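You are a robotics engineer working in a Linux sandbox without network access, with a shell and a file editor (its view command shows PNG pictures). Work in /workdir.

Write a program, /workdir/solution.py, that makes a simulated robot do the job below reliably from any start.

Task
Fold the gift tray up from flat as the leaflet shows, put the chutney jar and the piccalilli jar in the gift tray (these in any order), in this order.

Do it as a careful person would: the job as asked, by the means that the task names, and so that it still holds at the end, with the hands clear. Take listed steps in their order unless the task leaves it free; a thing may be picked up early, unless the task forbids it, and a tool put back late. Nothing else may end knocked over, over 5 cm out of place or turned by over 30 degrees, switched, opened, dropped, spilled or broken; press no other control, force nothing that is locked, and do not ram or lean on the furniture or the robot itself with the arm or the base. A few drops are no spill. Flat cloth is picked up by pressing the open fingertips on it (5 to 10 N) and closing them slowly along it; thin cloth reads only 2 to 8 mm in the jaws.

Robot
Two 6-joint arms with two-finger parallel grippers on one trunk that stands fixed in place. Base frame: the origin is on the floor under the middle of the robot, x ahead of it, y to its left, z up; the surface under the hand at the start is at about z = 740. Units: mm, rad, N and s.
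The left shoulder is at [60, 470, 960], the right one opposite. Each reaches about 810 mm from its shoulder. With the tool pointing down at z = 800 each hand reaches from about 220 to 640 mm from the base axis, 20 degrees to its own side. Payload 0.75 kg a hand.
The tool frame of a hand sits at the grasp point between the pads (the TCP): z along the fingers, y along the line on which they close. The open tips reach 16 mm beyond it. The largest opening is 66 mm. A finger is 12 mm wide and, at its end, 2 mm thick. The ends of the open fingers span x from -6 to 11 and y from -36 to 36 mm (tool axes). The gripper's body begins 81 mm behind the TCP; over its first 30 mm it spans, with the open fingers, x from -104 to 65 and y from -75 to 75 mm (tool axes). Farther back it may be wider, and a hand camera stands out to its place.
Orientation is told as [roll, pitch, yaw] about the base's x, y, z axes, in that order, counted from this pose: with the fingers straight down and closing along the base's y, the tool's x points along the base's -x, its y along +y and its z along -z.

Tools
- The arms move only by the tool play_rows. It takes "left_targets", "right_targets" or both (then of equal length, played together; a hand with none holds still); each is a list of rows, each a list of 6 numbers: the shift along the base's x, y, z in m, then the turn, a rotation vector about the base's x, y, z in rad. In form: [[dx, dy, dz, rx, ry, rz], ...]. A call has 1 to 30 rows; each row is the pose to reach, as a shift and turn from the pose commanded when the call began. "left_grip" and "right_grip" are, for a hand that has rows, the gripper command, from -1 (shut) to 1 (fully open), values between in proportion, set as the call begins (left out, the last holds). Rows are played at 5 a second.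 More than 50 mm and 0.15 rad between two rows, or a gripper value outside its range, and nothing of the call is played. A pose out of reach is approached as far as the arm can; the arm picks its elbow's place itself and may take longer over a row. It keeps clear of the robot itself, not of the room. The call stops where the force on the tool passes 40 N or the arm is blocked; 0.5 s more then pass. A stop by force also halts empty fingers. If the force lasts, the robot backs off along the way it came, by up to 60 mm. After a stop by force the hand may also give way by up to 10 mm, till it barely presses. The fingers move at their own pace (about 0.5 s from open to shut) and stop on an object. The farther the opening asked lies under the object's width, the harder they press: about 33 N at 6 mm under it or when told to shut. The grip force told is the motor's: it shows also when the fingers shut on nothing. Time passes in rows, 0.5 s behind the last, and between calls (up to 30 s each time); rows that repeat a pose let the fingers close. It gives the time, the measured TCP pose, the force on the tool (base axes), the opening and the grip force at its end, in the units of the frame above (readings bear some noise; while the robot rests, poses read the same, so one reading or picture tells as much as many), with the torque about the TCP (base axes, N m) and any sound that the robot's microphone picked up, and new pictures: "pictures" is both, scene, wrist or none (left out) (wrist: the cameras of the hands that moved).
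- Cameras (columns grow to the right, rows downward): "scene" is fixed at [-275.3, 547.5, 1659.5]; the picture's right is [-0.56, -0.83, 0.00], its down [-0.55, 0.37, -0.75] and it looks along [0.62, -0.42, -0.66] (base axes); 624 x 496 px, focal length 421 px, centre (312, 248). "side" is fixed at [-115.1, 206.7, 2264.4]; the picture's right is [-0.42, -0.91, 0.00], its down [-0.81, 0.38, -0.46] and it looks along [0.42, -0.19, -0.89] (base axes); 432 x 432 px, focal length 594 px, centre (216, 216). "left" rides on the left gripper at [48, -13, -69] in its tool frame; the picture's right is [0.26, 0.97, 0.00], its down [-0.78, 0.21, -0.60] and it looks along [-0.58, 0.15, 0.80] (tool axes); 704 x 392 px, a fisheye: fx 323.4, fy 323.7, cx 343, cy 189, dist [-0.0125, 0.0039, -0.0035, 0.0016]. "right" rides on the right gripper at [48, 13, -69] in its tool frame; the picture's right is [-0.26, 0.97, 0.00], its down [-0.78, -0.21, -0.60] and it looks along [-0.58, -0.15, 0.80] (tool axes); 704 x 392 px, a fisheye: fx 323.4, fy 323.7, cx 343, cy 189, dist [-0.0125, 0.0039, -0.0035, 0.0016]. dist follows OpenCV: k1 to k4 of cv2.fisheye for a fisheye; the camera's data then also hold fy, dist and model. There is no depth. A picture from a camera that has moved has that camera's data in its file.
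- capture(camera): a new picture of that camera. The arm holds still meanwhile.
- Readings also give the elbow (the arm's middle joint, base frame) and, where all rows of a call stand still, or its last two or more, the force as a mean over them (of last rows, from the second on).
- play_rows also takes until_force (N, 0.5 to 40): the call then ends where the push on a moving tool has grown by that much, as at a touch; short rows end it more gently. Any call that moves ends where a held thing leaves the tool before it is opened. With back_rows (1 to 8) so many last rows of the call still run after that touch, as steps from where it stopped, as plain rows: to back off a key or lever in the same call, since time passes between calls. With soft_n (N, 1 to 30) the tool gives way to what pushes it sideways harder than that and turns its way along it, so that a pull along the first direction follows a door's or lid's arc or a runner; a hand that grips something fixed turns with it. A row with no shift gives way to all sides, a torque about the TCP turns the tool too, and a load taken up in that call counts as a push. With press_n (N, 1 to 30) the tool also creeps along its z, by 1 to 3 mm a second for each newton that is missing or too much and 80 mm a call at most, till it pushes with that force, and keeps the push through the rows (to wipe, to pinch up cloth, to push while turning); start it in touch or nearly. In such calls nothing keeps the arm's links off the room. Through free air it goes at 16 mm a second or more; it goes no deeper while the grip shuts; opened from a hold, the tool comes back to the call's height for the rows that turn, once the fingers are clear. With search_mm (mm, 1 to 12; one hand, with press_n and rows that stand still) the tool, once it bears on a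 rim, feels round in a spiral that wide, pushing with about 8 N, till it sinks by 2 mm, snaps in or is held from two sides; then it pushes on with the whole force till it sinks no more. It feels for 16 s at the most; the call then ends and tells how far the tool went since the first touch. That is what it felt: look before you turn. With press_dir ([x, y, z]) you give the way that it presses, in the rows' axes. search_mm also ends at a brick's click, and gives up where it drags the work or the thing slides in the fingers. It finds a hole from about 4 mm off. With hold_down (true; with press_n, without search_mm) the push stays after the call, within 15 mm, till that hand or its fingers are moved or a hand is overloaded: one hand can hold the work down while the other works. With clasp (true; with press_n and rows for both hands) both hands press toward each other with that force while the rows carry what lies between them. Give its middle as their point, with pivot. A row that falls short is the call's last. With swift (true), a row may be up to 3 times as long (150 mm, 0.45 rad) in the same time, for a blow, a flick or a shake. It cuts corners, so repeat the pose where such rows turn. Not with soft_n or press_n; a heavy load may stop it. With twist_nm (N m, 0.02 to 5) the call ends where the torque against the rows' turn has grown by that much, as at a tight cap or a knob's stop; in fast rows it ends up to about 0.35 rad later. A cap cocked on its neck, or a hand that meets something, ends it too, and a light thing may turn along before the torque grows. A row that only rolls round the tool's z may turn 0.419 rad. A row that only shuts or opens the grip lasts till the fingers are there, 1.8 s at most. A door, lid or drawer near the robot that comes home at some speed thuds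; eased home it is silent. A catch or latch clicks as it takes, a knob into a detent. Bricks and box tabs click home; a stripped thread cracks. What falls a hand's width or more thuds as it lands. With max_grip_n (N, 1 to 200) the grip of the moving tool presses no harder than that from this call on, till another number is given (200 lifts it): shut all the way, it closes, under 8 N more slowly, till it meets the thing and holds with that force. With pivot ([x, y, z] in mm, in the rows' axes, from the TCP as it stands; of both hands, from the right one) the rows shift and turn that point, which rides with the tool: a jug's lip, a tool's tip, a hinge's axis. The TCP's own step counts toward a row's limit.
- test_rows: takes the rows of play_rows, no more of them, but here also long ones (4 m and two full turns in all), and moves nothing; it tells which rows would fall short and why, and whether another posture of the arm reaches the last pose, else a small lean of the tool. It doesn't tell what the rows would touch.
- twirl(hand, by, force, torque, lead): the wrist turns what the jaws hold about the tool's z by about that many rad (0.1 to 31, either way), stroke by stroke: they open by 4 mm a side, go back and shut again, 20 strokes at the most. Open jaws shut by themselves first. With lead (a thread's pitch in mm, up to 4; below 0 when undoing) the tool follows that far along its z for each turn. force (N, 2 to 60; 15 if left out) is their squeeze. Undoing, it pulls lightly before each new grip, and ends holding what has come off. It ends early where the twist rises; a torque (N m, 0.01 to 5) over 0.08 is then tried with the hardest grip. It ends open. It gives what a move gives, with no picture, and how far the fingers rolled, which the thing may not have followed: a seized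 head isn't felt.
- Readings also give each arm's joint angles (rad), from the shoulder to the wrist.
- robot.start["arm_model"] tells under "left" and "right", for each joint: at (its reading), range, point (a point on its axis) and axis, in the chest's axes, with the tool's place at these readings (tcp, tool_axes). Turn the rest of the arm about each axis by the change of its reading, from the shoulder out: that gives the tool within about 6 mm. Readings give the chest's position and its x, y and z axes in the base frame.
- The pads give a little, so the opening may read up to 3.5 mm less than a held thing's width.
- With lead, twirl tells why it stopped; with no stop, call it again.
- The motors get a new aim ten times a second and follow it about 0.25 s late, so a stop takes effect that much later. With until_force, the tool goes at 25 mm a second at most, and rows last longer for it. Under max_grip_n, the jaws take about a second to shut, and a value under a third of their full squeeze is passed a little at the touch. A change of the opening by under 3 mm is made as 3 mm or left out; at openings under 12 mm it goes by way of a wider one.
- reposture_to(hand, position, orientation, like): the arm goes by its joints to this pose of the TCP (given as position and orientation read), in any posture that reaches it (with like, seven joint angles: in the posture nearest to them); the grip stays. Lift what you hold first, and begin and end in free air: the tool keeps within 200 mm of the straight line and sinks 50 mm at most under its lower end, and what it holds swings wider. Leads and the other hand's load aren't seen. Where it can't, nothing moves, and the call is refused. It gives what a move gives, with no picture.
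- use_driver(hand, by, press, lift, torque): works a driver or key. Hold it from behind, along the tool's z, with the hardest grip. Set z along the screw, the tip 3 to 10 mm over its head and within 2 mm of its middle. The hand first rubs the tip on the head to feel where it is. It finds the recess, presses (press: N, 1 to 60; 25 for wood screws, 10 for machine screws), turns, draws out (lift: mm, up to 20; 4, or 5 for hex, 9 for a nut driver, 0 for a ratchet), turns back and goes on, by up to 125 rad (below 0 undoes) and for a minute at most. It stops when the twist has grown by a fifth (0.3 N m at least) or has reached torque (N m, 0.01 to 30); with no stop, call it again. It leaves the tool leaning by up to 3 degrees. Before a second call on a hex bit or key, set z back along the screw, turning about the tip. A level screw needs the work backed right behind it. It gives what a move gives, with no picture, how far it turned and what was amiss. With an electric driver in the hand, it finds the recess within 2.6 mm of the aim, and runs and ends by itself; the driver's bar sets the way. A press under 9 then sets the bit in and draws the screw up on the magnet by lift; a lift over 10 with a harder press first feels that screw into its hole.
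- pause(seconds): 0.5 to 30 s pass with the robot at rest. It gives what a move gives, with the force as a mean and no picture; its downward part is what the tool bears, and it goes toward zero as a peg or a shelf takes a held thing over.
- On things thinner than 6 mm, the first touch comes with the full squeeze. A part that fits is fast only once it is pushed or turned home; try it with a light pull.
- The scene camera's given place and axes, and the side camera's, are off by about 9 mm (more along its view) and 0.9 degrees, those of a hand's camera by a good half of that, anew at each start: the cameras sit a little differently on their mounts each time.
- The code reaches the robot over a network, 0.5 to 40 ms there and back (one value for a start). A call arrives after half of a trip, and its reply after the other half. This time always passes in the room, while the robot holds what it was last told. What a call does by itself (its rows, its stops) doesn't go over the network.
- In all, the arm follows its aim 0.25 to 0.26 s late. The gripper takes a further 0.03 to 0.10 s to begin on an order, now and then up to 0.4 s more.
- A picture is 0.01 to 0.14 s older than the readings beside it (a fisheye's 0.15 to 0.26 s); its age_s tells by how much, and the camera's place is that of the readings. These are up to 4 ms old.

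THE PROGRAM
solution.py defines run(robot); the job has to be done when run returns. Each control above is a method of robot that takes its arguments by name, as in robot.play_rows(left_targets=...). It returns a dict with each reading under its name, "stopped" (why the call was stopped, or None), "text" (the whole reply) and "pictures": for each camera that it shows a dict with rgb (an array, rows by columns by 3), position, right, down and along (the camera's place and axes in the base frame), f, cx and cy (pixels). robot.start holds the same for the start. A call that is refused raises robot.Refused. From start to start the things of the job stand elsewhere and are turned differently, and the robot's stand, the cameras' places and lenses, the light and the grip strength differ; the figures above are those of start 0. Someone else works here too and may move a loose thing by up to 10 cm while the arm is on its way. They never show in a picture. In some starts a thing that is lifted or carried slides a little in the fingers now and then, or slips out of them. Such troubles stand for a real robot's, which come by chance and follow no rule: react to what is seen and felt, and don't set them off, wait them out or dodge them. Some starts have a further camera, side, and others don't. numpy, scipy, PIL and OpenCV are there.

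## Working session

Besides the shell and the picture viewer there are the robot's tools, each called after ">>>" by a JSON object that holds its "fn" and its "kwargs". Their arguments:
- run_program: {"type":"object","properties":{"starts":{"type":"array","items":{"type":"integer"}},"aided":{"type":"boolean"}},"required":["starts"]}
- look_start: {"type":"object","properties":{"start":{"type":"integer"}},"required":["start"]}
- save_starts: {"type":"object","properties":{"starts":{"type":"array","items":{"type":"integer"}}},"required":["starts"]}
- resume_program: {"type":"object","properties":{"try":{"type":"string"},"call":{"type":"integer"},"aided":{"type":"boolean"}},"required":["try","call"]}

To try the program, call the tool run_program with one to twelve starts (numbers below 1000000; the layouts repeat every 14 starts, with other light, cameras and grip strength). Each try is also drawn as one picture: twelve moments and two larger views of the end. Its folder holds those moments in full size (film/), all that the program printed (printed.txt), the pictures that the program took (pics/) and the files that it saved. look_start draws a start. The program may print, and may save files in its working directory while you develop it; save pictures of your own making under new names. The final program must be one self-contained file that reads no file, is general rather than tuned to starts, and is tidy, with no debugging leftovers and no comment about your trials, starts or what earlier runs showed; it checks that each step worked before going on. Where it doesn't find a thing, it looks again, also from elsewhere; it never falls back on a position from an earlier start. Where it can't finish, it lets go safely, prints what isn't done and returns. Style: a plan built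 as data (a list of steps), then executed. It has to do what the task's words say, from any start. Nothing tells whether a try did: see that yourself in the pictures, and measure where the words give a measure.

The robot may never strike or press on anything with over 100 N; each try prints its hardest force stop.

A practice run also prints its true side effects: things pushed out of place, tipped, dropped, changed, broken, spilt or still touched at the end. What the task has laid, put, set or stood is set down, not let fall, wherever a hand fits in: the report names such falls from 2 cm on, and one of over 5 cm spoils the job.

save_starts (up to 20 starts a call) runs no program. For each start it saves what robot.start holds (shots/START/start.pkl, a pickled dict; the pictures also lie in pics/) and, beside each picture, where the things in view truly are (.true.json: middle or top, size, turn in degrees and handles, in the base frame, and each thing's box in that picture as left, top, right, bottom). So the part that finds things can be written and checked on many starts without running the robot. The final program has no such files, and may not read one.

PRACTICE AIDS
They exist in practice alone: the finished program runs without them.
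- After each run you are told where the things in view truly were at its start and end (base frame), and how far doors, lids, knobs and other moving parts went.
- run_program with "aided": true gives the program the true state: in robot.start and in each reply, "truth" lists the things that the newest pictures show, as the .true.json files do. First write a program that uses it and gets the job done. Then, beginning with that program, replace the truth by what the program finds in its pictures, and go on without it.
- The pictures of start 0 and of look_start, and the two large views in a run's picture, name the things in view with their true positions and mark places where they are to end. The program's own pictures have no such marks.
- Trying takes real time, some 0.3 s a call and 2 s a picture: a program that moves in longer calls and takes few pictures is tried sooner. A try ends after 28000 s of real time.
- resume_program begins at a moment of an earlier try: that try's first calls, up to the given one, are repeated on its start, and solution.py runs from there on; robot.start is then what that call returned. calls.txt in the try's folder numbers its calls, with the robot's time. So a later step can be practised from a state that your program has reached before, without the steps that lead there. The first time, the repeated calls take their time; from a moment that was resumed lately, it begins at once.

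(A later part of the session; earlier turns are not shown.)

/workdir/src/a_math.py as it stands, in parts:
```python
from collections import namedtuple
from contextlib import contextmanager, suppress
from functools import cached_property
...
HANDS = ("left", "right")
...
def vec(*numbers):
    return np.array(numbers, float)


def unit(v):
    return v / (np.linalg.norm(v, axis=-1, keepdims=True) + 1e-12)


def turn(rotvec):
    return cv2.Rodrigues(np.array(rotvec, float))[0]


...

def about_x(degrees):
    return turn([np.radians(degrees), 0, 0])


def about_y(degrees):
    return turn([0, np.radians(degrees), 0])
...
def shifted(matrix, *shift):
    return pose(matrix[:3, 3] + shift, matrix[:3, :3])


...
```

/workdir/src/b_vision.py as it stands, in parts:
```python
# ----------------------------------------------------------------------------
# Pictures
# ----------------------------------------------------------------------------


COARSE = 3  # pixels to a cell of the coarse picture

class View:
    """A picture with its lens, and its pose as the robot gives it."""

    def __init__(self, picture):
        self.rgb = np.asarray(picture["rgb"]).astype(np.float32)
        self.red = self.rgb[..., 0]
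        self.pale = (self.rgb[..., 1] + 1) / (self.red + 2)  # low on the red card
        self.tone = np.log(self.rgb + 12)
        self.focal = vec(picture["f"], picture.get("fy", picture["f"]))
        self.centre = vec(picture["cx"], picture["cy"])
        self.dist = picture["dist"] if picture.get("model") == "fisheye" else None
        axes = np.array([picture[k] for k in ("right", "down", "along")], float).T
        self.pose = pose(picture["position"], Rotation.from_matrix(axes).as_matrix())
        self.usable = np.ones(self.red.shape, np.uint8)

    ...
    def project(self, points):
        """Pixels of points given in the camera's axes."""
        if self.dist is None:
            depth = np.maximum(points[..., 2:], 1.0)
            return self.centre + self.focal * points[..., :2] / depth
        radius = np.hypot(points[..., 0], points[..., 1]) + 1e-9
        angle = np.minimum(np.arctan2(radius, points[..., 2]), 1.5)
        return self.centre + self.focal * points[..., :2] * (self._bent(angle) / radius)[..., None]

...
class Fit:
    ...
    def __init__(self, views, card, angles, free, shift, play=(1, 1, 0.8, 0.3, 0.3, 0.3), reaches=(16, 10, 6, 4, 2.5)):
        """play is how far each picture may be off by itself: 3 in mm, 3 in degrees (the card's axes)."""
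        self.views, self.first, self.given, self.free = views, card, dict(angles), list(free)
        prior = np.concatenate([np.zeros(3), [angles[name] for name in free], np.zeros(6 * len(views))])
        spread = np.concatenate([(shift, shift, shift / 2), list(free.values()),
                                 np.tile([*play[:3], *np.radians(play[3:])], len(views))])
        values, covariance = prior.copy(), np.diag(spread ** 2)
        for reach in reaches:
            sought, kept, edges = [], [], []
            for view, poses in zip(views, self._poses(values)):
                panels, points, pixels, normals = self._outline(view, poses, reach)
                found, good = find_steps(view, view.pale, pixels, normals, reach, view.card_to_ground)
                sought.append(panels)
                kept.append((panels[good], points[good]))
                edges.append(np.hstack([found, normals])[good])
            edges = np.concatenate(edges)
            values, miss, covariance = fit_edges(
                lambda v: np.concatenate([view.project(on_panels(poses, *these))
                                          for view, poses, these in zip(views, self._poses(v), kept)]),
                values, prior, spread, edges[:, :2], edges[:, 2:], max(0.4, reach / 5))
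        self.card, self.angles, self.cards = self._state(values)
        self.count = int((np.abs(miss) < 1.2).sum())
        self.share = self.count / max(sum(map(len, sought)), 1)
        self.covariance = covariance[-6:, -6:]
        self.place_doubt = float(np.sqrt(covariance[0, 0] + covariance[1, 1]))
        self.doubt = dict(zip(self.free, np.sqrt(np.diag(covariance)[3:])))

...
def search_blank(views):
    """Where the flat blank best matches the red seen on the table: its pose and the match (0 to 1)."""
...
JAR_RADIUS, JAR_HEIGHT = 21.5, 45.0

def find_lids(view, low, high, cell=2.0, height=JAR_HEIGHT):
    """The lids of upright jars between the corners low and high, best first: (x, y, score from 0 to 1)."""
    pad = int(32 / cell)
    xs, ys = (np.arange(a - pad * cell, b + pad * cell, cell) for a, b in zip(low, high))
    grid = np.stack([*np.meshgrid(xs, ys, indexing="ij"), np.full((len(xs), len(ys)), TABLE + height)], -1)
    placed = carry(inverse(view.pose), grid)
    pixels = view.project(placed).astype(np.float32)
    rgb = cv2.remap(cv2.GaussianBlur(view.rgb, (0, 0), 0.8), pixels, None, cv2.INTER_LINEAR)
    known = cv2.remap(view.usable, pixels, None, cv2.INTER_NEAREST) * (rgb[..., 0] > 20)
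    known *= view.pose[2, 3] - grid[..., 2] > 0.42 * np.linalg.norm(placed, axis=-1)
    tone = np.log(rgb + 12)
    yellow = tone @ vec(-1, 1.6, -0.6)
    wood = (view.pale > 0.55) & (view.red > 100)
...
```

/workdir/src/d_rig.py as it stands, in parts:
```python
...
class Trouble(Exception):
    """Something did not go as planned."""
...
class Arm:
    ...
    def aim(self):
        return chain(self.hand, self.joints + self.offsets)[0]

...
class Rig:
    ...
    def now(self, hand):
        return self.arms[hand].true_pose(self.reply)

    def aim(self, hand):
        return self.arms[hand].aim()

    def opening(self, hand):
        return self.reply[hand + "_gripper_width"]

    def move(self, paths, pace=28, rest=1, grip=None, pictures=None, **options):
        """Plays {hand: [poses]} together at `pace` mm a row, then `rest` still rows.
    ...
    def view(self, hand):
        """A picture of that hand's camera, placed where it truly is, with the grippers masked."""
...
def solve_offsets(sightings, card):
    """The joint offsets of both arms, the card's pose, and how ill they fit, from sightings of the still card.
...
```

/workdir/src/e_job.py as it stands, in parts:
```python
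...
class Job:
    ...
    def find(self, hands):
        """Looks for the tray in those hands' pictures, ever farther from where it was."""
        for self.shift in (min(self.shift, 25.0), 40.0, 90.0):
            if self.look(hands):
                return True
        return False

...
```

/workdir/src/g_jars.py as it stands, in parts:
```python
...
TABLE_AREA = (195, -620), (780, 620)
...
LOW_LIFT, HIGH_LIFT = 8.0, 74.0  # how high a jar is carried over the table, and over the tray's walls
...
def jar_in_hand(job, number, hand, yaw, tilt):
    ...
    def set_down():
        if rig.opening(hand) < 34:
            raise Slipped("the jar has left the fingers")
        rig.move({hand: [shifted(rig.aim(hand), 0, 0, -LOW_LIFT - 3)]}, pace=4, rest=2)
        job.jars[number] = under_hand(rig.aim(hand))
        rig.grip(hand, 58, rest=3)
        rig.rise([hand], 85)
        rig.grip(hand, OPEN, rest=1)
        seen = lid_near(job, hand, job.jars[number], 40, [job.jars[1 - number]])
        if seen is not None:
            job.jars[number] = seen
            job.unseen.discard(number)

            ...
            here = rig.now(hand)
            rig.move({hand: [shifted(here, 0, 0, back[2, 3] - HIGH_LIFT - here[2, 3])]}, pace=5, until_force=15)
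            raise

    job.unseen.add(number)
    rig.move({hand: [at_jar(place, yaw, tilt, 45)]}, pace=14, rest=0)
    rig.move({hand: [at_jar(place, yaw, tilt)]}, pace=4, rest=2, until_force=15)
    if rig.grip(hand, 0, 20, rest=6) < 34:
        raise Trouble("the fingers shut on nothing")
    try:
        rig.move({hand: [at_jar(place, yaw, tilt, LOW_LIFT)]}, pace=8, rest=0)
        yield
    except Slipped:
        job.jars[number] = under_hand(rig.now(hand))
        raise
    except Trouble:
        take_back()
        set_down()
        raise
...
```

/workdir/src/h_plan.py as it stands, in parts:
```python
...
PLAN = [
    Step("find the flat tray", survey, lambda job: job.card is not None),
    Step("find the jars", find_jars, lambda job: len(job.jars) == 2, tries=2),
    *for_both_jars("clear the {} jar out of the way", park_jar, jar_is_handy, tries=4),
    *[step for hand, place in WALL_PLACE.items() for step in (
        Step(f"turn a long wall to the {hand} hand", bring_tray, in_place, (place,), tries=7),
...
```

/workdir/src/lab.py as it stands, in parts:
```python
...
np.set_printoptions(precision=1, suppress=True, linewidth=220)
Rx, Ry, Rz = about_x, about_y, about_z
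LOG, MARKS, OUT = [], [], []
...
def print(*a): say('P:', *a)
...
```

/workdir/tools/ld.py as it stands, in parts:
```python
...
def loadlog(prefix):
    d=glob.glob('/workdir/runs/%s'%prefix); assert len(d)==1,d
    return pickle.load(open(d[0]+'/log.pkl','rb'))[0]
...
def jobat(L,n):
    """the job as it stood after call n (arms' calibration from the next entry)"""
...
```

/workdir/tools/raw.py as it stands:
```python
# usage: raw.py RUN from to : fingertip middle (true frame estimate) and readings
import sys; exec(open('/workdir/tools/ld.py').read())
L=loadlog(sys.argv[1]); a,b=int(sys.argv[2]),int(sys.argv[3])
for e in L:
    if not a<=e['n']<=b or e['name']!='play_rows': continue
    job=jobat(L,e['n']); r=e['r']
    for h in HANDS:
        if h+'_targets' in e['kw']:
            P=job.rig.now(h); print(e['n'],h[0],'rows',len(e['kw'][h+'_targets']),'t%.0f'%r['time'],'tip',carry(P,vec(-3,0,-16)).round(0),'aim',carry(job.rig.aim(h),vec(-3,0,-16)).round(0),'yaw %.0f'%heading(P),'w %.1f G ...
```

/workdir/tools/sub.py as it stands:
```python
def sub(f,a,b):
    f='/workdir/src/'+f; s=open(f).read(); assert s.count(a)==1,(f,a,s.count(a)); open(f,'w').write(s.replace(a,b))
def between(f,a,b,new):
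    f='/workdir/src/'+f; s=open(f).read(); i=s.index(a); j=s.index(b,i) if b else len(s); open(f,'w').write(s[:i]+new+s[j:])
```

```bash
cd /workdir && cat > tools/carries.py <<'EOF'
# grasp height, openings on the way, set-down height and force for each jar carry
import sys; exec(open('/workdir/tools/ld.py').read())
for d in sorted(glob.glob('/workdir/runs/%s*'%sys.argv[1])):
    L=loadlog(d.split('/')[-1]); s=d[-2:]
    for k,e in enumerate(L):
        if e['name']!='play_rows' or e['kw'].get('max_grip_n')!=20: continue
        h='left' if 'left_targets' in e['kw'] else 'right'; seq=[]
        for ee in L[k:k+12]:
            if ee['name']!='play_rows': continue
            if ee is not e and h+'_grip' in ee['kw']: break
            seq.append(ee['r'])
        if len(seq)<3: continue
        w=[r[h+'_gripper_width'] for r in seq]
        s+=' | %s dw%.1f dz%+.0f F%.0f'%('P' if len(seq)>5 else 's',max(w)-min(w),seq[-1][h+'_position'][2]-seq[0][h+'_position'][2],seq[-1][h+'_contact_force'][2])
    print(s)
EOF
for r in 034 035 036; do python3 tools/carries.py $r; done
```

```text
42 | P dw0.0 dz+12 F2
43 | P dw0.0 dz+1 F8 | P dw0.0 dz+1 F9 | P dw0.0 dz-1 F17 | P dw0.0 dz-2 F12
44 | P dw0.0 dz-1 F7 | P dw0.0 dz+0 F7 | P dw0.0 dz+2 F14 | P dw0.0 dz+1 F12
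46 | P dw0.0 dz+0 F11 | P dw0.0 dz-0 F13 | P dw0.0 dz-0 F15 | P dw0.0 dz+4 F18
48 | P dw0.0 dz+1 F0 | P dw0.0 dz+0 F12 | P dw0.0 dz+3 F7
49 | P dw0.0 dz+0 F6 | P dw0.0 dz+0 F2 | P dw0.0 dz+1 F12 | P dw0.0 dz+3 F14
51 | P dw0.0 dz-0 F1 | P dw0.0 dz+2 F17
53 | P dw0.0 dz+2 F1 | P dw0.0 dz+3 F12 | P dw0.0 dz+2 F16
42 | s dw0.0 dz+10 F2 | P dw0.0 dz+0 F9 | P dw0.0 dz-1 F14
58 | s dw0.0 dz-0 F7 | s dw0.0 dz+0 F6 | P dw0.0 dz+2 F15 | P dw0.0 dz+1 F13
59 | s dw0.0 dz+0 F5 | P dw0.0 dz+2 F18 | P dw0.0 dz+2 F14
61 | s dw0.0 dz+1 F11 | s dw0.0 dz+1 F1 | P dw0.0 dz-0 F18 | P dw0.0 dz+1 F10
64 | s dw0.0 dz+0 F11 | P dw0.0 dz+4 F9 | P dw0.0 dz+0 F13
66 | s dw0.0 dz-0 F12 | s dw0.0 dz-0 F10
68 | s dw0.0 dz+1 F6 | s dw0.0 dz+0 F6 | P dw0.0 dz-1 F13 | P dw0.0 dz+9 F21
69 | s dw0.0 dz+1 F1 | P dw0.0 dz+2 F10 | P dw0.0 dz+0 F13
71 | s dw0.0 dz+1 F9 | s dw0.0 dz+0 F8
74 | s dw0.0 dz+1 F10 | s dw0.0 dz-0 F14 | P dw0.0 dz+0 F14 | P dw0.0 dz+6 F19
75 | s dw0.0 dz+1 F8 | s dw0.0 dz+1 F1 | P dw0.0 dz+0 F15 | P dw0.0 dz+1 F15
76 | s dw0.0 dz-0 F9
77 | s dw0.0 dz+0 F10 | s dw0.0 dz-0 F10 | P dw0.1 dz+2 F10 | P dw0.0 dz+3 F17
78 | s dw0.2 dz+0 F11 | P dw0.0 dz+7 F15 | P dw0.0 dz+0 F14
79 | P dw0.0 dz+0 F2 | P dw0.0 dz+3 F18
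80 | s dw0.0 dz+0 F4 | s dw0.0 dz-0 F7 | P dw0.0 dz+2 F14 | P dw0.0 dz+4 F16
81 | s dw0.0 dz+0 F2 | P dw0.0 dz+3 F13 | P dw0.0 dz+1 F14
82 | s dw0.0 dz+1 F9 | s dw0.0 dz+0 F11 | P dw0.0 dz-1 F12 | P dw0.0 dz+1 F13
83 | s dw0.0 dz+0 F5 | P dw0.0 dz+2 F12 | P dw0.0 dz+1 F14
84 | s dw0.0 dz+12 F3 | P dw0.0 dz+0 F8 | P dw0.0 dz-1 F15
85 | s dw0.0 dz+1 F3 | s dw0.0 dz+0 F9 | P dw0.0 dz-0 F15 | P dw0.0 dz+5 F19
87 | s dw0.0 dz+0 F8 | P dw0.0 dz+2 F16 | P dw0.0 dz+2 F14
```

```bash
cd /workdir && grep -n "^## [234]" runs/036_start84/out.txt | head -3; python3 tools/raw.py 036_start84 9 22 | grep "^[0-9]* l" | cut -c1-110; python3 tools/raw.py 036_start79 180 240 | grep -A6 "G 1[789]\|G 2[01]" | grep "^[0-9]* l" | head -9 | cut -c1-110
```

```text
17:## 2 call 10 t=41
22:## 3 call 23 t=67
23:## 4 call 23 t=67
9 l rows 11 t34 tip [471. 327. 979.] aim [468. 328. 984.] yaw 55 w 65.9 G 0 F [-6.  2. -2.]  
10 l rows 23 t41 tip [374. 169. 888.] aim [374. 168. 889.] yaw -65 w 65.9 G 0 F [-4.  3. -0.]  
11 l rows 17 t45 tip [679. 234. 834.] aim [683. 234. 841.] yaw -21 w 65.9 G 0 F [-8.  3.  0.]  
13 l rows 3 t46 tip [684. 234. 799.] aim [686. 233. 801.] yaw -21 w 65.9 G 0 F [-6.  3.  3.]  
14 l rows 14 t50 tip [685. 235. 755.] aim [686. 233. 756.] yaw -21 w 65.9 G 0 F [-5.  2.  2.]  
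15 l rows 7 t52 tip [685. 234. 755.] aim [686. 233. 756.] yaw -21 w 42.1 G 17 F [-6.  1.  1.]  
16 l rows 1 t53 tip [682. 235. 755.] aim [686. 233. 764.] yaw -21 w 42.1 G 18 F [10. -4. -6.]  
17 l rows 20 t58 tip [510. 419. 768.] aim [510. 420. 764.] yaw -21 w 42.1 G 17 F [ 6.  1. -5.]  
18 l rows 5 t59 tip [510. 420. 759.] aim [510. 420. 753.] yaw -21 w 42.1 G 18 F [-3. -0.  3.]  
19 l rows 4 t60 tip [511. 420. 759.] aim [510. 420. 753.] yaw -21 w 58.1 G 0 F [-4. -1.  2.]  
20 l rows 6 t62 tip [512. 419. 849.] aim [511. 420. 844.] yaw -21 w 58.1 G 0 F [ 0. -1. -3.]  
21 l rows 2 t63 tip [513. 420. 850.] aim [511. 420. 844.] yaw -21 w 65.9 G 0 F [-0. -0. -4.]  
210 l rows 7 t523 tip [536. 233. 751.] aim [538. 231. 756.] yaw -26 w 42.0 G 18 F [-2.  1.  3.]  
211 l rows 1 t524 tip [535. 233. 755.] aim [538. 231. 764.] yaw -26 w 42.0 G 17 F [ 3. -1. -5.]  
212 l rows 8 t526 tip [462. 138. 758.] aim [466. 140. 764.] yaw -27 w 42.0 G 18 F [ 8. -7. -4.]  
214 l rows 5 t528 tip [464. 137. 824.] aim [466. 140. 830.] yaw -27 w 42.0 G 17 F [ 1. -1. -5.]  
215 l rows 13 t531 tip [381.  30. 826.] aim [383.  33. 830.] yaw -89 w 42.0 G 17 F [-5.  6.  1.]  
216 l rows 13 t534 tip [380.  33. 764.] aim [383.  33. 766.] yaw -90 w 42.0 G 18 F [ 0. -1.  2.]  
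217 l rows 5 t536 tip [380.  33. 751.] aim [383.  33. 755.] yaw -90 w 42.0 G 17 F [-1.  2.  2.]  
218 l rows 4 t537 tip [379.  33. 751.] aim [383.  33. 755.] yaw -90 w 58.0 G 0 F [-3.  3.  2.]  
219 l rows 6 t539 tip [377.  31. 828.] aim [379.  33. 836.] yaw -90 w 58.0 G 0 F [ 0. -1. -3.]  
```

```bash
cd /workdir && for d in runs/035* runs/036*; do echo "${d: -2} $(grep heard $d/out.txt | sed 's/ *heard//' | tr '\n' ';')"; done; cat src/[a-k]_*.py > /tmp/all.py; python3 - <<'EOF'
import re,ast
s=open('/tmp/all.py').read(); t=ast.parse(s); names=set()
for n in ast.walk(t):
    if isinstance(n,(ast.FunctionDef,ast.ClassDef)): names.add(n.name)
    if isinstance(n,ast.Name) and isinstance(n.ctx,ast.Store): names.add(n.id)
    if isinstance(n,ast.Attribute) and isinstance(n.ctx,ast.Store): names.add(n.attr)
    if isinstance(n,ast.arg): names.add(n.arg)
print([n for n in names if len(re.findall(r'\b'+n+r'\b',s))<2])
print(max(map(len,s.split('\n'))), len(s.split('\n')), [i for i,l in enumerate(s.split('\n')) if len(l)>120])
EOF
```

```text
42  187 click, click; 206 click, click;
58  202 click, click; 221 click, click;
59  191 click, click; 210 click, click;
61  231 click, click; 250 click, click;
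64  170 click, click; 189 click, click;
66 
68  205 click, click; 224 click, click;
69  185 click, click; 204 click, click;
71 
74  200 click, click; 219 click, click;
75  194 click, click; 213 click, click;
76 
77  206 click, click; 225 click, click;
78  168 click, click; 187 click, click;
79  182 click, click; 201 click, click;
80  215 click, click; 234 click, click;
81  199 click, click; 218 click, click;
82  192 click, click; 211 click, click;
83  175 click, click; 194 click, click;
84  190 click, click; 209 click, click;
85  190 click, click; 209 click, click;
87  191 click, click; 210 click, click;
['about_x', 'run', 'place_doubt']
124 1578 [542, 800, 816, 1263]
```

```bash
cd /workdir && grep -n "about_x\|place_doubt\|Rx" src/*.py tools/*.py | grep -v xlib | cut -c1-120; python3 - <<'EOF'
exec(open('/workdir/tools/sub.py').read())
sub('a_math.py','''def about_x(degrees):
    return turn([np.radians(degrees), 0, 0])


''','')
sub('lab.py','Rx, Ry, Rz = about_x, about_y, about_z','Ry, Rz = about_y, about_z')
sub('a_math.py','from collections import namedtuple\n','''"""Folds the gift tray up from its flat blank and stands the two jars in it.

The hand cameras find the blank and the jars; a model of the blank, matched to its outline, tells
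its place and the angle of each crease. The folding follows the leaflet: long walls up, ears in,
ends rolled over the ears till their tabs click into the floor. The steps are listed in PLAN, at
the end of this file. Each is checked by a new look, and repeated if it has not worked.
"""

from collections import namedtuple
''')
sub('b_vision.py','''        self.place_doubt = float(np.sqrt(covariance[0, 0] + covariance[1, 1]))\n''','')
sub('b_vision.py','''# Pictures
# ----------------------------------------------------------------------------


COARSE''','''# Pictures
# ----------------------------------------------------------------------------

COARSE''')
sub('b_vision.py','"""A picture with its lens, and its pose as the robot gives it."""','"""A hand camera\'s picture with its fisheye lens, and its pose as the robot gives it."""')
sub('b_vision.py','''        self.focal = vec(picture["f"], picture.get("fy", picture["f"]))''','''        self.focal = vec(picture["f"], picture["fy"])''')
sub('b_vision.py','''picture["dist"] if picture.get("model") == "fisheye" else None''','''picture["dist"]''')
sub('b_vision.py','''        if self.dist is None:
            depth = np.maximum(points[..., 2:], 1.0)
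            return self.centre + self.focal * points[..., :2] / depth
''','')
sub('b_vision.py','''        if self.dist is None:
            return unit(np.concatenate([flat, np.ones_like(flat[..., :1])], -1))
''','')
sub('b_vision.py','def find_lids(view, low, high, cell=2.0, height=JAR_HEIGHT):','def find_lids(view, low, high, cell):')
sub('b_vision.py','TABLE + height)','TABLE + JAR_HEIGHT)')
sub('g_jars.py','''        rig.move({hand: [shifted(rig.aim(hand), 0, 0, -LOW_LIFT - 3)]}, pace=4, rest=2)''','''        gap = max(rig.now(hand)[2, 3] - taken_at, 0)
        rig.move({hand: [shifted(rig.aim(hand), 0, 0, -gap - 6)]}, pace=4, rest=2)''')
sub('g_jars.py','''        raise Trouble("the fingers shut on nothing")
''','''        raise Trouble("the fingers shut on nothing")
    taken_at = rig.now(hand)[2, 3]
''')
EOF
cat src/[a-k]_*.py > /tmp/all.py; awk 'length>120{print FILENAME":"FNR": "$0}' src/[a-k]_*.py; python3 - <<'EOF'
import pickle,glob
L=pickle.load(open('/workdir/runs/036_start75/log.pkl','rb'))[0]
print({k:v for k,v in L[0]['r']['pictures']['left'].items() if k!='rgb'}.keys())
c=[e for e in L if e['name']=='capture'][0]; print([list(p.keys()) for p in c['r']['pictures'].values()])
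EOF
```

```text
src/a_math.py:40:def about_x(degrees):
src/b_vision.py:331:        self.place_doubt = float(np.sqrt(covariance[0, 0] + covariance[1, 1]))
src/lab.py:5:Rx, Ry, Rz = about_x, about_y, about_z
tools/cal1.py:19:            rows.append((joints_for(h,H),H,T,f.count,f.share,f.place_doubt))
tools/cal1.py:20:            if '5' in d[-2:]: print('  ',joints_for(h,H).round(2),f.count,'%.2f %.2f'%(f.share,f.place_
tools/vtest.py:3:Rx,Ry,Rz=about_x,about_y,about_z
src/b_vision.py:446:         return np.array([layers[i:i + len(xs) - 2 * pad, j:j + len(ys) - 2 * pad] for i, j in np.rint(ways).astype(int)])
src/d_rig.py:163:         self.move({hand: [shifted(self.now(hand), 0, 0, z) for z in (0, 15, height)] for hand in hands}, pace=20, rest=0)
src/d_rig.py:179:             parts = [on_finger(part, side, self.opening(which)) for part in (FINGER_BLADE, FINGER_HEEL) for side in (1, -1)]
src/f_fold.py:314:     for spot in ((59, 57, 22, 40), (58, 52, 15, 32), (58, 40, 3, 31), (59, 28, 0, 30), (66, 21, 0, 22), (74, 19, 0, 14)):
dict_keys(['position', 'right', 'down', 'along', 'f', 'cx', 'cy', 'fy', 'dist', 'model', 'age_s'])
[['position', 'right', 'down', 'along', 'f', 'cx', 'cy', 'fy', 'dist', 'model', 'age_s', 'rgb']]
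```

```bash
cd /workdir && python3 - <<'EOF'
exec(open('/workdir/tools/sub.py').read())
sub('b_vision.py','''        return np.array([layers[i:i + len(xs) - 2 * pad, j:j + len(ys) - 2 * pad] for i, j in np.rint(ways).astype(int)])''','''        rows, columns = len(xs) - 2 * pad, len(ys) - 2 * pad
        return np.array([layers[i:i + rows, j:j + columns] for i, j in np.rint(ways).astype(int)])''')
sub('d_rig.py','''for z in (0, 15, height)] for hand in hands}, pace=20, rest=0)''','''for z in (0, 15, height)] for hand in hands},
                  pace=20, rest=0)''')
sub('d_rig.py','''self.opening(which)) for part in (FINGER_BLADE, FINGER_HEEL) for side in (1, -1)]''','''self.opening(which))
                     for part in (FINGER_BLADE, FINGER_HEEL) for side in (1, -1)]''')
sub('f_fold.py','''(58, 40, 3, 31), (59, 28, 0, 30), (66, 21, 0, 22), (74, 19, 0, 14)):''','''(58, 40, 3, 31),
                 (59, 28, 0, 30), (66, 21, 0, 22), (74, 19, 0, 14)):''')
EOF
tools/mk.sh; python3 tools/dry.py 0 7 2>&1 | cut -c1-100 | head -4
cat > /tmp/blank.py <<'EOF'
exec(open('/workdir/tools/ld.py').read())
import warnings; warnings.simplefilter('error')
L=loadlog('036_start75'); n=[e['n'] for e in L if e['r'].get('pictures',{}).keys()>={'left','right'}][8]
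for colour in ((0,0,0),(128,128,128),(200,40,40),(200,170,120)):
    job=jobat(L,n)
    for p in job.rig.reply['pictures'].values(): p['rgb']=np.zeros_like(p['rgb'])+np.uint8(colour)
    for a in job.rig.arms.values(): a.mount=None
    try:
        v=[job.rig.view(h) for h in HANDS]
        print(colour, job.find(HANDS), search_blank(v)[1], end=' ')
        print(find_lids(v[0],*TABLE_AREA,2.5))
    except Exception as e: print(colour,'EXC',repr(e))
print(solve_offsets([],job.card)[2])
EOF
python3 /tmp/blank.py
```

```text
built
layout 0 P: The tray is folded and holds both jars.
    !! grasp [680. 243.] left -20 24 | !! table right 6 | !! table left 9 | !! grasp [510. 420.] lef
layout 7 P: The tray is folded and holds both jars.
    !! grasp [506. 296.] left -21 0 | !! grasp [ 370. -298.] right 29 0 | !! table right 6 | !! tabl
(0, 0, 0) False 0.0 (0, 0, 0) EXC RuntimeWarning('Mean of empty slice.')
(128, 128, 128) False 0.22349423170089722 []
(200, 40, 40) False 0.24667178094387054 (200, 40, 40) EXC RuntimeWarning('Mean of empty slice.')
(200, 170, 120) False 0.22349423170089722 []
0.0Exception ignored in: <_io.FileIO name='/workdir/runs/036_start75/log.pkl' mode='rb' closefd=True>
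Traceback (most recent call last):
  File "<string>", line 6, in loadlog
ResourceWarning: unclosed file <_io.BufferedReader name='/workdir/runs/036_start75/log.pkl'>
```

```bash
cd /workdir && cat src/[a-k]_*.py > solution.py && python3 -m py_compile solution.py && cp solution.py keep/v037.py
head -20 solution.py
```

```text
"""Folds the gift tray up from its flat blank and stands the two jars in it.

The hand cameras find the blank and the jars; a model of the blank, matched to its outline, tells
its place and the angle of each crease. The folding follows the leaflet: long walls up, ears in,
ends rolled over the ears till their tabs click into the floor. The steps are listed in PLAN, at
the end of this file. Each is checked by a new look, and repeated if it has not worked.
"""

from collections import namedtuple
from contextlib import contextmanager, suppress
from functools import cached_property
from itertools import product

import cv2
import numpy as np
from scipy.ndimage import map_coordinates
from scipy.optimize import least_squares
from scipy.spatial.transform import Rotation

# ----------------------------------------------------------------------------
```

>>> {"fn": "run_program", "kwargs": {"starts": [100,102,103,104,105,106,107,108,109,111,112,113], "aided": false}}

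```text
start 100: the program ran to its end; ended at 612 s after 258 calls; force stops 0; side effects: none; picture: runs/037_start100/film.png
truly, at the start (base frame, mm): gift tray middle [474.0, 33.0, 741.0], turned 91.0 degrees; chutney jar middle [283.0, 237.0, 762.0], turned -19.0 degrees; gift tray inside top [470.0, 33.0, 742.0], turned 91.0 degrees; piccalilli jar middle [439.0, -322.0, 762.0], turned -104.0 degrees; gift tray right back ear middle [391.0, 139.0, 741.0], turned to -0.0 degrees (shut 90.0, open 0.0); gift tray back wall middle [392.0, 32.0, 741.0], turned to -0.0 degrees (shut 90.0, open 0.0); gift tray right outer wall middle [471.0, 145.0, 741.0], turned to 0.0 degrees (shut 90.0, open 0.0); gift tray right wall top middle [471.0, 174.0, 741.0], turned to -0.0 degrees (shut 90.0, open 0.0); gift tray right inner wall middle [470.0, 201.0, 741.0], turned to -0.0 degrees (shut 90.0, open 0.0); gift tray left back ear middle [395.0, -76.0, 741.0], turned to 0.0 degrees (shut 90.0, open 0.0); gift tray right front ear middle [552.0, 143.0, 741.0], turned to -0.0 degrees (shut 90.0, open 0.0); gift tray left outer wall middle [476.0, -79.0, 741.0], turned to 0.0 degrees (shut 90.0, open 0.0); gift tray left wall top middle [477.0, -107.0, 741.0], turned to -0.0 degrees (shut 90.0, open 0.0); gift tray left inner wall middle [477.0, -135.0, 741.0], turned to -0.0 degrees (shut 90.0, open 0.0); gift tray front wall middle [556.0, 35.0, 741.0], turned to -0.0 degrees (shut 90.0, open 0.0); gift tray left front ear middle [556.0, -73.0, 741.0], turned to -0.0 degrees (shut 90.0, open 0.0)
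truly, at the end (base frame, mm): gift tray middle [381.0, -4.0, 741.0], turned -90.0 degrees; chutney jar middle [378.0, 32.0, 764.0], turned -100.0 degrees; gift tray inside top [385.0, -3.0, 742.0], turned -90.0 degrees; piccalilli jar middle [380.0, -37.0, 764.0], turned -22.0 degrees; gift tray right wall top middle [381.0, -87.0, 793.0], turned to 89.9 degrees (shut 90.0, open 0.0); gift tray left wall top middle [380.0, 80.0, 793.0], turned to 90.0 degrees (shut 90.0, open 0.0); gift tray right outer wall middle [381.0, -90.0, 767.0], turned to 89.5 degrees (shut 90.0, open 0.0); gift tray right inner wall middle [381.0, -85.0, 767.0], turned to 90.2 degrees (shut 90.0, open 0.0); gift tray left outer wall middle [380.0, 83.0, 767.0], turned to 89.5 degrees (shut 90.0, open 0.0); gift tray right front ear middle [350.0, -87.0, 766.0], turned to 89.5 degrees (shut 90.0, open 0.0); gift tray left inner wall middle [380.0, 78.0, 767.0], turned to 90.4 degrees (shut 90.0, open 0.0); gift tray right back ear middle [413.0, -87.0, 766.0], turned to 89.5 degrees (shut 90.0, open 0.0); gift tray left front ear middle [348.0, 80.0, 766.0], turned to 89.5 degrees (shut 90.0, open 0.0); gift tray left back ear middle [412.0, 80.0, 766.0], turned to 89.5 degrees (shut 90.0, open 0.0); gift tray front wall middle [324.0, -4.0, 767.0], turned to 89.3 degrees (shut 90.0, open 0.0); gift tray back wall middle [437.0, -3.0, 767.0], turned to 89.3 degrees (shut 90.0, open 0.0)
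truly, parts that move: gift tray right back ear turns from 90 (shut) to 0 (open) degrees: -0 at the start, -24.2 to 157.1 on the way, 89.5 at the end; gift tray back wall turns from 90 (shut) to 0 (open) degrees: -0 at the start, -0.1 to 147.6 on the way, 89.3 at the end; gift tray right outer wall turns from 90 (shut) to 0 (open) degrees: 0 at the start, -0.2 to 90.5 on the way, 89.5 at the end; gift tray right wall top turns from 90 (shut) to 0 (open) degrees: -0 at the start, -0 to 103 on the way, 89.9 at the end; gift tray right inner wall turns from 90 (shut) to 0 (open) degrees: -0 at the start, -0.8 to 106.4 on the way, 90.2 at the end; gift tray left back ear turns from 90 (shut) to 0 (open) degrees: 0 at the start, -24.2 to 159.1 on the way, 89.5 at the end; gift tray right front ear turns from 90 (shut) to 0 (open) degrees: -0 at the start, -20.7 to 155.5 on the way, 89.5 at the end; gift tray left outer wall turns from 90 (shut) to 0 (open) degrees: 0 at the start, -0.2 to 90.6 on the way, 89.5 at the end
find the flat tray
find the jars
clear the left jar out of the way
clear the right jar out of the way
turn a long wall to the right hand
turn a long wall to the right hand
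lift the edge of the long wall on the right
lift the edge of the long wall on the right
raise the long wall on the right
turn a long wall to the left hand
lift the edge of the long wall on the left
lift the edge of the long wall on the left
raise the long wall on the left
turn the tray's ends to the hands
lift the edge of the flap on the right
lift the edge of the flap on the left
fold in the ears on the right
fold in the ears on the left
square the long walls
lift the end on the right
lift the end on the left
roll over and lock the end on the right
roll over and lock the end on the left
put the left jar in the tray
put the right jar in the tray
The tray is folded and holds both jars.

start 102: the program ran to its end; ended at 599 s after 255 calls; force stops 0; side effects: none; picture: runs/037_start102/film.png
truly, at the start (base frame, mm): gift tray middle [349.0, -135.0, 741.0], turned 5.0 degrees; chutney jar middle [310.0, 237.0, 762.0], turned -15.0 degrees; gift tray inside top [349.0, -131.0, 742.0], turned 5.0 degrees; piccalilli jar middle [361.0, -379.0, 762.0], turned -94.0 degrees; gift tray back wall middle [342.0, -53.0, 741.0], turned to -0.0 degrees (shut 90.0, open 0.0); gift tray right back ear middle [449.0, -45.0, 741.0], turned to -0.0 degrees (shut 90.0, open 0.0); gift tray left back ear middle [235.0, -65.0, 741.0], turned to 0.0 degrees (shut 90.0, open 0.0); gift tray front wall middle [357.0, -217.0, 741.0], turned to -0.0 degrees (shut 90.0, open 0.0); gift tray right front ear middle [464.0, -205.0, 741.0], turned to -0.0 degrees (shut 90.0, open 0.0); gift tray right outer wall middle [461.0, -125.0, 741.0], turned to 0.0 degrees (shut 90.0, open 0.0); gift tray left front ear middle [249.0, -225.0, 741.0], turned to -0.0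 degrees (shut 90.0, open 0.0); gift tray right wall top middle [489.0, -122.0, 741.0], turned to -0.0 degrees (shut 90.0, open 0.0); gift tray left outer wall middle [238.0, -145.0, 741.0], turned to 0.0 degrees (shut 90.0, open 0.0); gift tray right inner wall middle [517.0, -120.0, 741.0], turned to -0.0 degrees (shut 90.0, open 0.0); gift tray left wall top middle [210.0, -148.0, 741.0], turned to -0.0 degrees (shut 90.0, open 0.0); gift tray left inner wall middle [182.0, -150.0, 741.0], turned to -0.0 degrees (shut 90.0, open 0.0)
truly, at the end (base frame, mm): gift tray middle [378.0, -6.0, 741.0], turned -91.0 degrees; chutney jar middle [376.0, 29.0, 764.0], turned -97.0 degrees; gift tray inside top [382.0, -6.0, 742.0], turned -91.0 degrees; piccalilli jar middle [376.0, -41.0, 764.0], turned -13.0 degrees; gift tray right wall top middle [376.0, -89.0, 793.0], turned to 88.9 degrees (shut 90.0, open 0.0); gift tray left wall top middle [380.0, 78.0, 793.0], turned to 89.3 degrees (shut 90.0, open 0.0); gift tray right outer wall middle [376.0, -92.0, 767.0], turned to 89.5 degrees (shut 90.0, open 0.0); gift tray right inner wall middle [376.0, -87.0, 767.0], turned to 91.2 degrees (shut 90.0, open 0.0); gift tray right front ear middle [345.0, -88.0, 765.0], turned to 89.5 degrees (shut 90.0, open 0.0); gift tray right back ear middle [407.0, -90.0, 765.0], turned to 89.5 degrees (shut 90.0, open 0.0); gift tray left outer wall middle [380.0, 80.0, 767.0], turned to 89.5 degrees (shut 90.0, open 0.0); gift tray left inner wall middle [380.0, 76.0, 767.0], turned to 91.1 degrees (shut 90.0, open 0.0); gift tray left front ear middle [349.0, 79.0, 765.0], turned to 89.5 degrees (shut 90.0, open 0.0); gift tray left back ear middle [411.0, 77.0, 765.0], turned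 to 89.5 degrees (shut 90.0, open 0.0); gift tray front wall middle [322.0, -4.0, 767.0], turned to 90.3 degrees (shut 90.0, open 0.0); gift tray back wall middle [434.0, -7.0, 767.0], turned to 90.6 degrees (shut 90.0, open 0.0)
truly, parts that move: gift tray back wall turns from 90 (shut) to 0 (open) degrees: -0 at the start, -0.1 to 151 on the way, 90.6 at the end; gift tray right back ear turns from 90 (shut) to 0 (open) degrees: -0 at the start, -33.2 to 157 on the way, 89.5 at the end; gift tray left back ear turns from 90 (shut) to 0 (open) degrees: 0 at the start, -33.2 to 158.8 on the way, 89.5 at the end; gift tray front wall turns from 90 (shut) to 0 (open) degrees: -0 at the start, -0.1 to 150.8 on the way, 90.3 at the end; gift tray right front ear turns from 90 (shut) to 0 (open) degrees: -0 at the start, -31.8 to 157.4 on the way, 89.5 at the end; gift tray right outer wall turns from 90 (shut) to 0 (open) degrees: 0 at the start, -0.2 to 90.6 on the way, 89.5 at the end; gift tray left front ear turns from 90 (shut) to 0 (open) degrees: -0 at the start, -31.8 to 160.8 on the way, 89.5 at the end; gift tray right wall top turns from 90 (shut) to 0 (open) degrees: -0 at the start, -0 to 101.8 on the way, 88.9 at the end
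find the flat tray
find the jars
clear the left jar out of the way
clear the right jar out of the way
turn a long wall to the right hand
lift the edge of the long wall on the right
lift the edge of the long wall on the right
lift the edge of the long wall on the right
raise the long wall on the right
turn a long wall to the left hand
lift the edge of the long wall on the left
raise the long wall on the left
turn the tray's ends to the hands
lift the edge of the flap on the right
lift the edge of the flap on the left
fold in the ears on the right
fold in the ears on the left
square the long walls
lift the end on the right
lift the end on the left
roll over and lock the end on the right
roll over and lock the end on the left
put the left jar in the tray
put the right jar in the tray
The tray is folded and holds both jars.

start 103: the program ran to its end; ended at 601 s after 257 calls; force stops 0; side effects: none; picture: runs/037_start103/film.png
truly, at the start (base frame, mm): gift tray middle [403.0, -1.0, 741.0], turned 113.0 degrees; chutney jar middle [331.0, 268.0, 762.0], turned -137.0 degrees; gift tray inside top [399.0, -3.0, 742.0], turned 113.0 degrees; piccalilli jar middle [459.0, -294.0, 762.0], turned 138.0 degrees; gift tray right wall top middle [348.0, 128.0, 741.0], turned to -0.0 degrees (shut 90.0, open 0.0); gift tray right outer wall middle [359.0, 102.0, 741.0], turned to 0.0 degrees (shut 90.0, open 0.0); gift tray right inner wall middle [337.0, 153.0, 741.0], turned to -0.0 degrees (shut 90.0, open 0.0); gift tray right back ear middle [286.0, 66.0, 741.0], turned to -0.0 degrees (shut 90.0, open 0.0); gift tray left back ear middle [371.0, -132.0, 741.0], turned to 0.0 degrees (shut 90.0, open 0.0); gift tray right front ear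 middle [434.0, 129.0, 741.0], turned to -0.0 degrees (shut 90.0, open 0.0); gift tray back wall middle [327.0, -34.0, 741.0], turned to -0.0 degrees (shut 90.0, open 0.0); gift tray left outer wall middle [447.0, -104.0, 741.0], turned to 0.0 degrees (shut 90.0, open 0.0); gift tray left wall top middle [458.0, -130.0, 741.0], turned to -0.0 degrees (shut 90.0, open 0.0); gift tray front wall middle [478.0, 31.0, 741.0], turned to -0.0 degrees (shut 90.0, open 0.0); gift tray left inner wall middle [469.0, -156.0, 741.0], turned to -0.0 degrees (shut 90.0, open 0.0); gift tray left front ear middle [519.0, -69.0, 741.0], turned to -0.0 degrees (shut 90.0, open 0.0)
truly, at the end (base frame, mm): gift tray middle [372.0, -2.0, 741.0], turned -91.0 degrees; chutney jar middle [370.0, 32.0, 764.0], turned 142.0 degrees; gift tray inside top [376.0, -2.0, 742.0], turned -91.0 degrees; piccalilli jar middle [369.0, -37.0, 764.0], turned -140.0 degrees; gift tray right wall top middle [370.0, -85.0, 793.0], turned to 88.4 degrees (shut 90.0, open 0.0); gift tray left wall top middle [374.0, 82.0, 793.0], turned to 89.2 degrees (shut 90.0, open 0.0); gift tray right outer wall middle [370.0, -88.0, 767.0], turned to 89.5 degrees (shut 90.0, open 0.0); gift tray right inner wall middle [370.0, -83.0, 768.0], turned to 91.7 degrees (shut 90.0, open 0.0); gift tray left outer wall middle [374.0, 84.0, 767.0], turned to 89.5 degrees (shut 90.0, open 0.0); gift tray left inner wall middle [374.0, 80.0, 767.0], turned to 91.2 degrees (shut 90.0, open 0.0); gift tray right back ear middle [402.0, -86.0, 765.0], turned to 89.5 degrees (shut 90.0, open 0.0); gift tray right front ear middle [339.0, -85.0, 766.0], turned to 89.5 degrees (shut 90.0, open 0.0); gift tray left front ear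 middle [342.0, 83.0, 766.0], turned to 89.5 degrees (shut 90.0, open 0.0); gift tray left back ear middle [405.0, 81.0, 765.0], turned to 89.5 degrees (shut 90.0, open 0.0); gift tray back wall middle [428.0, -3.0, 767.0], turned to 90.4 degrees (shut 90.0, open 0.0); gift tray front wall middle [316.0, 0.0, 767.0], turned to 89.3 degrees (shut 90.0, open 0.0)
truly, parts that move: gift tray right wall top turns from 90 (shut) to 0 (open) degrees: -0 at the start, -0 to 103.5 on the way, 88.4 at the end; gift tray right outer wall turns from 90 (shut) to 0 (open) degrees: 0 at the start, -0.2 to 90.6 on the way, 89.5 at the end; gift tray right inner wall turns from 90 (shut) to 0 (open) degrees: -0 at the start, -0.2 to 107.1 on the way, 91.7 at the end; gift tray right back ear turns from 90 (shut) to 0 (open) degrees: -0 at the start, -32.2 to 156.5 on the way, 89.5 at the end; gift tray left back ear turns from 90 (shut) to 0 (open) degrees: 0 at the start, -32.2 to 157.8 on the way, 89.5 at the end; gift tray right front ear turns from 90 (shut) to 0 (open) degrees: -0 at the start, -26.4 to 158 on the way, 89.5 at the end; gift tray back wall turns from 90 (shut) to 0 (open) degrees: -0 at the start, -0.1 to 150.8 on the way, 90.4 at the end; gift tray left outer wall turns from 90 (shut) to 0 (open) degrees: 0 at the start, -0.2 to 90.6 on the way, 89.5 at the end
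find the flat tray
find the jars
clear the left jar out of the way
clear the right jar out of the way
turn a long wall to the right hand
turn a long wall to the right hand
turn a long wall to the right hand
lift the edge of the long wall on the right
lift the edge of the long wall on the right
raise the long wall on the right
turn a long wall to the left hand
lift the edge of the long wall on the left
raise the long wall on the left
turn the tray's ends to the hands
lift the edge of the flap on the right
lift the edge of the flap on the left
fold in the ears on the right
fold in the ears on the left
square the long walls
lift the end on the right
lift the end on the left
roll over and lock the end on the right
roll over and lock the end on the left
put the left jar in the tray
put the right jar in the tray
The tray is folded and holds both jars.

start 104: the program ran to its end; ended at 587 s after 247 calls; force stops 0; side effects: none; picture: runs/037_start104/film.png
truly, at the start (base frame, mm): gift tray middle [372.0, -61.0, 741.0], turned -24.0 degrees; chutney jar middle [451.0, 257.0, 762.0], turned -40.0 degrees; gift tray inside top [374.0, -58.0, 742.0], turned -24.0 degrees; piccalilli jar middle [547.0, -341.0, 762.0], turned 119.0 degrees; gift tray left back ear middle [306.0, 56.0, 741.0], turned to 0.0 degrees (shut 90.0, open 0.0); gift tray back wall middle [405.0, 14.0, 741.0], turned to -0.0 degrees (shut 90.0, open 0.0); gift tray left outer wall middle [270.0, -16.0, 741.0], turned to 0.0 degrees (shut 90.0, open 0.0); gift tray left wall top middle [244.0, -5.0, 741.0], turned to -0.0 degrees (shut 90.0, open 0.0); gift tray left inner wall middle [218.0, 6.0, 741.0], turned to -0.0 degrees (shut 90.0, open 0.0); gift tray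 right back ear middle [503.0, -31.0, 741.0], turned to -0.0 degrees (shut 90.0, open 0.0); gift tray left front ear middle [241.0, -92.0, 741.0], turned to -0.0 degrees (shut 90.0, open 0.0); gift tray front wall middle [339.0, -137.0, 741.0], turned to -0.0 degrees (shut 90.0, open 0.0); gift tray right outer wall middle [475.0, -106.0, 741.0], turned to 0.0 degrees (shut 90.0, open 0.0); gift tray right wall top middle [501.0, -118.0, 741.0], turned to -0.0 degrees (shut 90.0, open 0.0); gift tray right inner wall middle [526.0, -129.0, 741.0], turned to -0.0 degrees (shut 90.0, open 0.0); gift tray right front ear middle [439.0, -178.0, 741.0], turned to -0.0 degrees (shut 90.0, open 0.0)
truly, at the end (base frame, mm): gift tray middle [377.0, -5.0, 741.0], turned -91.0 degrees; chutney jar middle [375.0, 27.0, 764.0], turned -100.0 degrees; gift tray inside top [381.0, -5.0, 742.0], turned -91.0 degrees; piccalilli jar middle [372.0, -42.0, 764.0], turned -166.0 degrees; gift tray right wall top middle [375.0, -89.0, 793.0], turned to 89.7 degrees (shut 90.0, open 0.0); gift tray left wall top middle [379.0, 79.0, 793.0], turned to 89.4 degrees (shut 90.0, open 0.0); gift tray right outer wall middle [375.0, -91.0, 767.0], turned to 89.5 degrees (shut 90.0, open 0.0); gift tray right inner wall middle [375.0, -86.0, 767.0], turned to 90.4 degrees (shut 90.0, open 0.0); gift tray left outer wall middle [379.0, 81.0, 767.0], turned to 89.5 degrees (shut 90.0, open 0.0); gift tray left inner wall middle [378.0, 76.0, 767.0], turned to 91.0 degrees (shut 90.0, open 0.0); gift tray right front ear middle [343.0, -88.0, 766.0], turned to 89.5 degrees (shut 90.0, open 0.0); gift tray right back ear middle [406.0, -90.0, 766.0], turned to 89.5 degrees (shut 90.0, open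 0.0); gift tray left front ear middle [347.0, 79.0, 766.0], turned to 89.5 degrees (shut 90.0, open 0.0); gift tray left back ear middle [410.0, 78.0, 766.0], turned to 89.5 degrees (shut 90.0, open 0.0); gift tray front wall middle [320.0, -4.0, 767.0], turned to 89.0 degrees (shut 90.0, open 0.0); gift tray back wall middle [433.0, -7.0, 767.0], turned to 89.5 degrees (shut 90.0, open 0.0)
truly, parts that move: gift tray left back ear turns from 90 (shut) to 0 (open) degrees: 0 at the start, -27.7 to 157.5 on the way, 89.5 at the end; gift tray back wall turns from 90 (shut) to 0 (open) degrees: -0 at the start, -0.1 to 149.6 on the way, 89.5 at the end; gift tray left outer wall turns from 90 (shut) to 0 (open) degrees: 0 at the start, -0.2 to 90.6 on the way, 89.5 at the end; gift tray left wall top turns from 90 (shut) to 0 (open) degrees: -0 at the start, -0 to 103.6 on the way, 89.4 at the end; gift tray left inner wall turns from 90 (shut) to 0 (open) degrees: -0 at the start, -0.1 to 106.8 on the way, 91 at the end; gift tray right back ear turns from 90 (shut) to 0 (open) degrees: -0 at the start, -27.7 to 157.9 on the way, 89.5 at the end; gift tray left front ear turns from 90 (shut) to 0 (open) degrees: -0 at the start, -18 to 155.5 on the way, 89.5 at the end; gift tray front wall turns from 90 (shut) to 0 (open) degrees: -0 at the start, -0.1 to 145.5 on the way, 89 at the end
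find the flat tray
find the jars
clear the left jar out of the way
  the fingers shut on nothing
clear the left jar out of the way
turn a long wall to the right hand
turn a long wall to the right hand
lift the edge of the long wall on the right
lift the edge of the long wall on the right
lift the edge of the long wall on the right
raise the long wall on the right
turn a long wall to the left hand
lift the edge of the long wall on the left
raise the long wall on the left
turn the tray's ends to the hands
lift the edge of the flap on the right
lift the edge of the flap on the left
fold in the ears on the right
fold in the ears on the left
square the long walls
lift the end on the right
lift the end on the left
roll over and lock the end on the right
roll over and lock the end on the left
put the left jar in the tray
put the right jar in the tray
The tray is folded and holds both jars.

start 105: the program ran to its end; ended at 615 s after 262 calls; force stops 0; side effects: none; picture: runs/037_start105/film.png
truly, at the start (base frame, mm): gift tray middle [424.0, 90.0, 741.0], turned 113.0 degrees; chutney jar middle [506.0, 296.0, 762.0], turned 12.0 degrees; gift tray inside top [420.0, 88.0, 742.0], turned 113.0 degrees; piccalilli jar middle [370.0, -298.0, 762.0], turned -43.0 degrees; gift tray left back ear middle [392.0, -41.0, 741.0], turned to 0.0 degrees (shut 90.0, open 0.0); gift tray right outer wall middle [380.0, 193.0, 741.0], turned to 0.0 degrees (shut 90.0, open 0.0); gift tray right wall top middle [369.0, 219.0, 741.0], turned to -0.0 degrees (shut 90.0, open 0.0); gift tray right inner wall middle [358.0, 244.0, 741.0], turned to -0.0 degrees (shut 90.0, open 0.0); gift tray back wall middle [348.0, 58.0, 741.0], turned to -0.0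 degrees (shut 90.0, open 0.0); gift tray right back ear middle [308.0, 158.0, 741.0], turned to -0.0 degrees (shut 90.0, open 0.0); gift tray left outer wall middle [467.0, -14.0, 741.0], turned to 0.0 degrees (shut 90.0, open 0.0); gift tray left wall top middle [478.0, -40.0, 741.0], turned to -0.0 degrees (shut 90.0, open 0.0); gift tray left inner wall middle [489.0, -65.0, 741.0], turned to -0.0 degrees (shut 90.0, open 0.0); gift tray right front ear middle [456.0, 220.0, 741.0], turned to -0.0 degrees (shut 90.0, open 0.0); gift tray front wall middle [499.0, 121.0, 741.0], turned to -0.0 degrees (shut 90.0, open 0.0); gift tray left front ear middle [540.0, 21.0, 741.0], turned to -0.0 degrees (shut 90.0, open 0.0)
truly, at the end (base frame, mm): gift tray middle [377.0, -4.0, 741.0], turned -89.0 degrees; chutney jar middle [377.0, 31.0, 764.0], turned -71.0 degrees; gift tray inside top [381.0, -4.0, 742.0], turned -89.0 degrees; piccalilli jar middle [377.0, -40.0, 764.0], turned 39.0 degrees; gift tray right wall top middle [378.0, -88.0, 793.0], turned to 88.6 degrees (shut 90.0, open 0.0); gift tray left wall top middle [375.0, 79.0, 793.0], turned to 89.0 degrees (shut 90.0, open 0.0); gift tray right outer wall middle [378.0, -90.0, 767.0], turned to 89.5 degrees (shut 90.0, open 0.0); gift tray right inner wall middle [378.0, -86.0, 768.0], turned to 91.5 degrees (shut 90.0, open 0.0); gift tray right back ear middle [410.0, -87.0, 766.0], turned to 89.5 degrees (shut 90.0, open 0.0); gift tray left outer wall middle [375.0, 82.0, 767.0], turned to 89.5 degrees (shut 90.0, open 0.0); gift tray left inner wall middle [375.0, 77.0, 767.0], turned to 91.4 degrees (shut 90.0, open 0.0); gift tray left front ear middle [344.0, 79.0, 765.0], turned to 89.5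 degrees (shut 90.0, open 0.0); gift tray left back ear middle [407.0, 80.0, 766.0], turned to 89.5 degrees (shut 90.0, open 0.0); gift tray front wall middle [321.0, -5.0, 767.0], turned to 89.7 degrees (shut 90.0, open 0.0); gift tray back wall middle [433.0, -3.0, 767.0], turned to 89.4 degrees (shut 90.0, open 0.0); leaflet middle [808.0, 128.0, 873.0], turned -78.0 degrees
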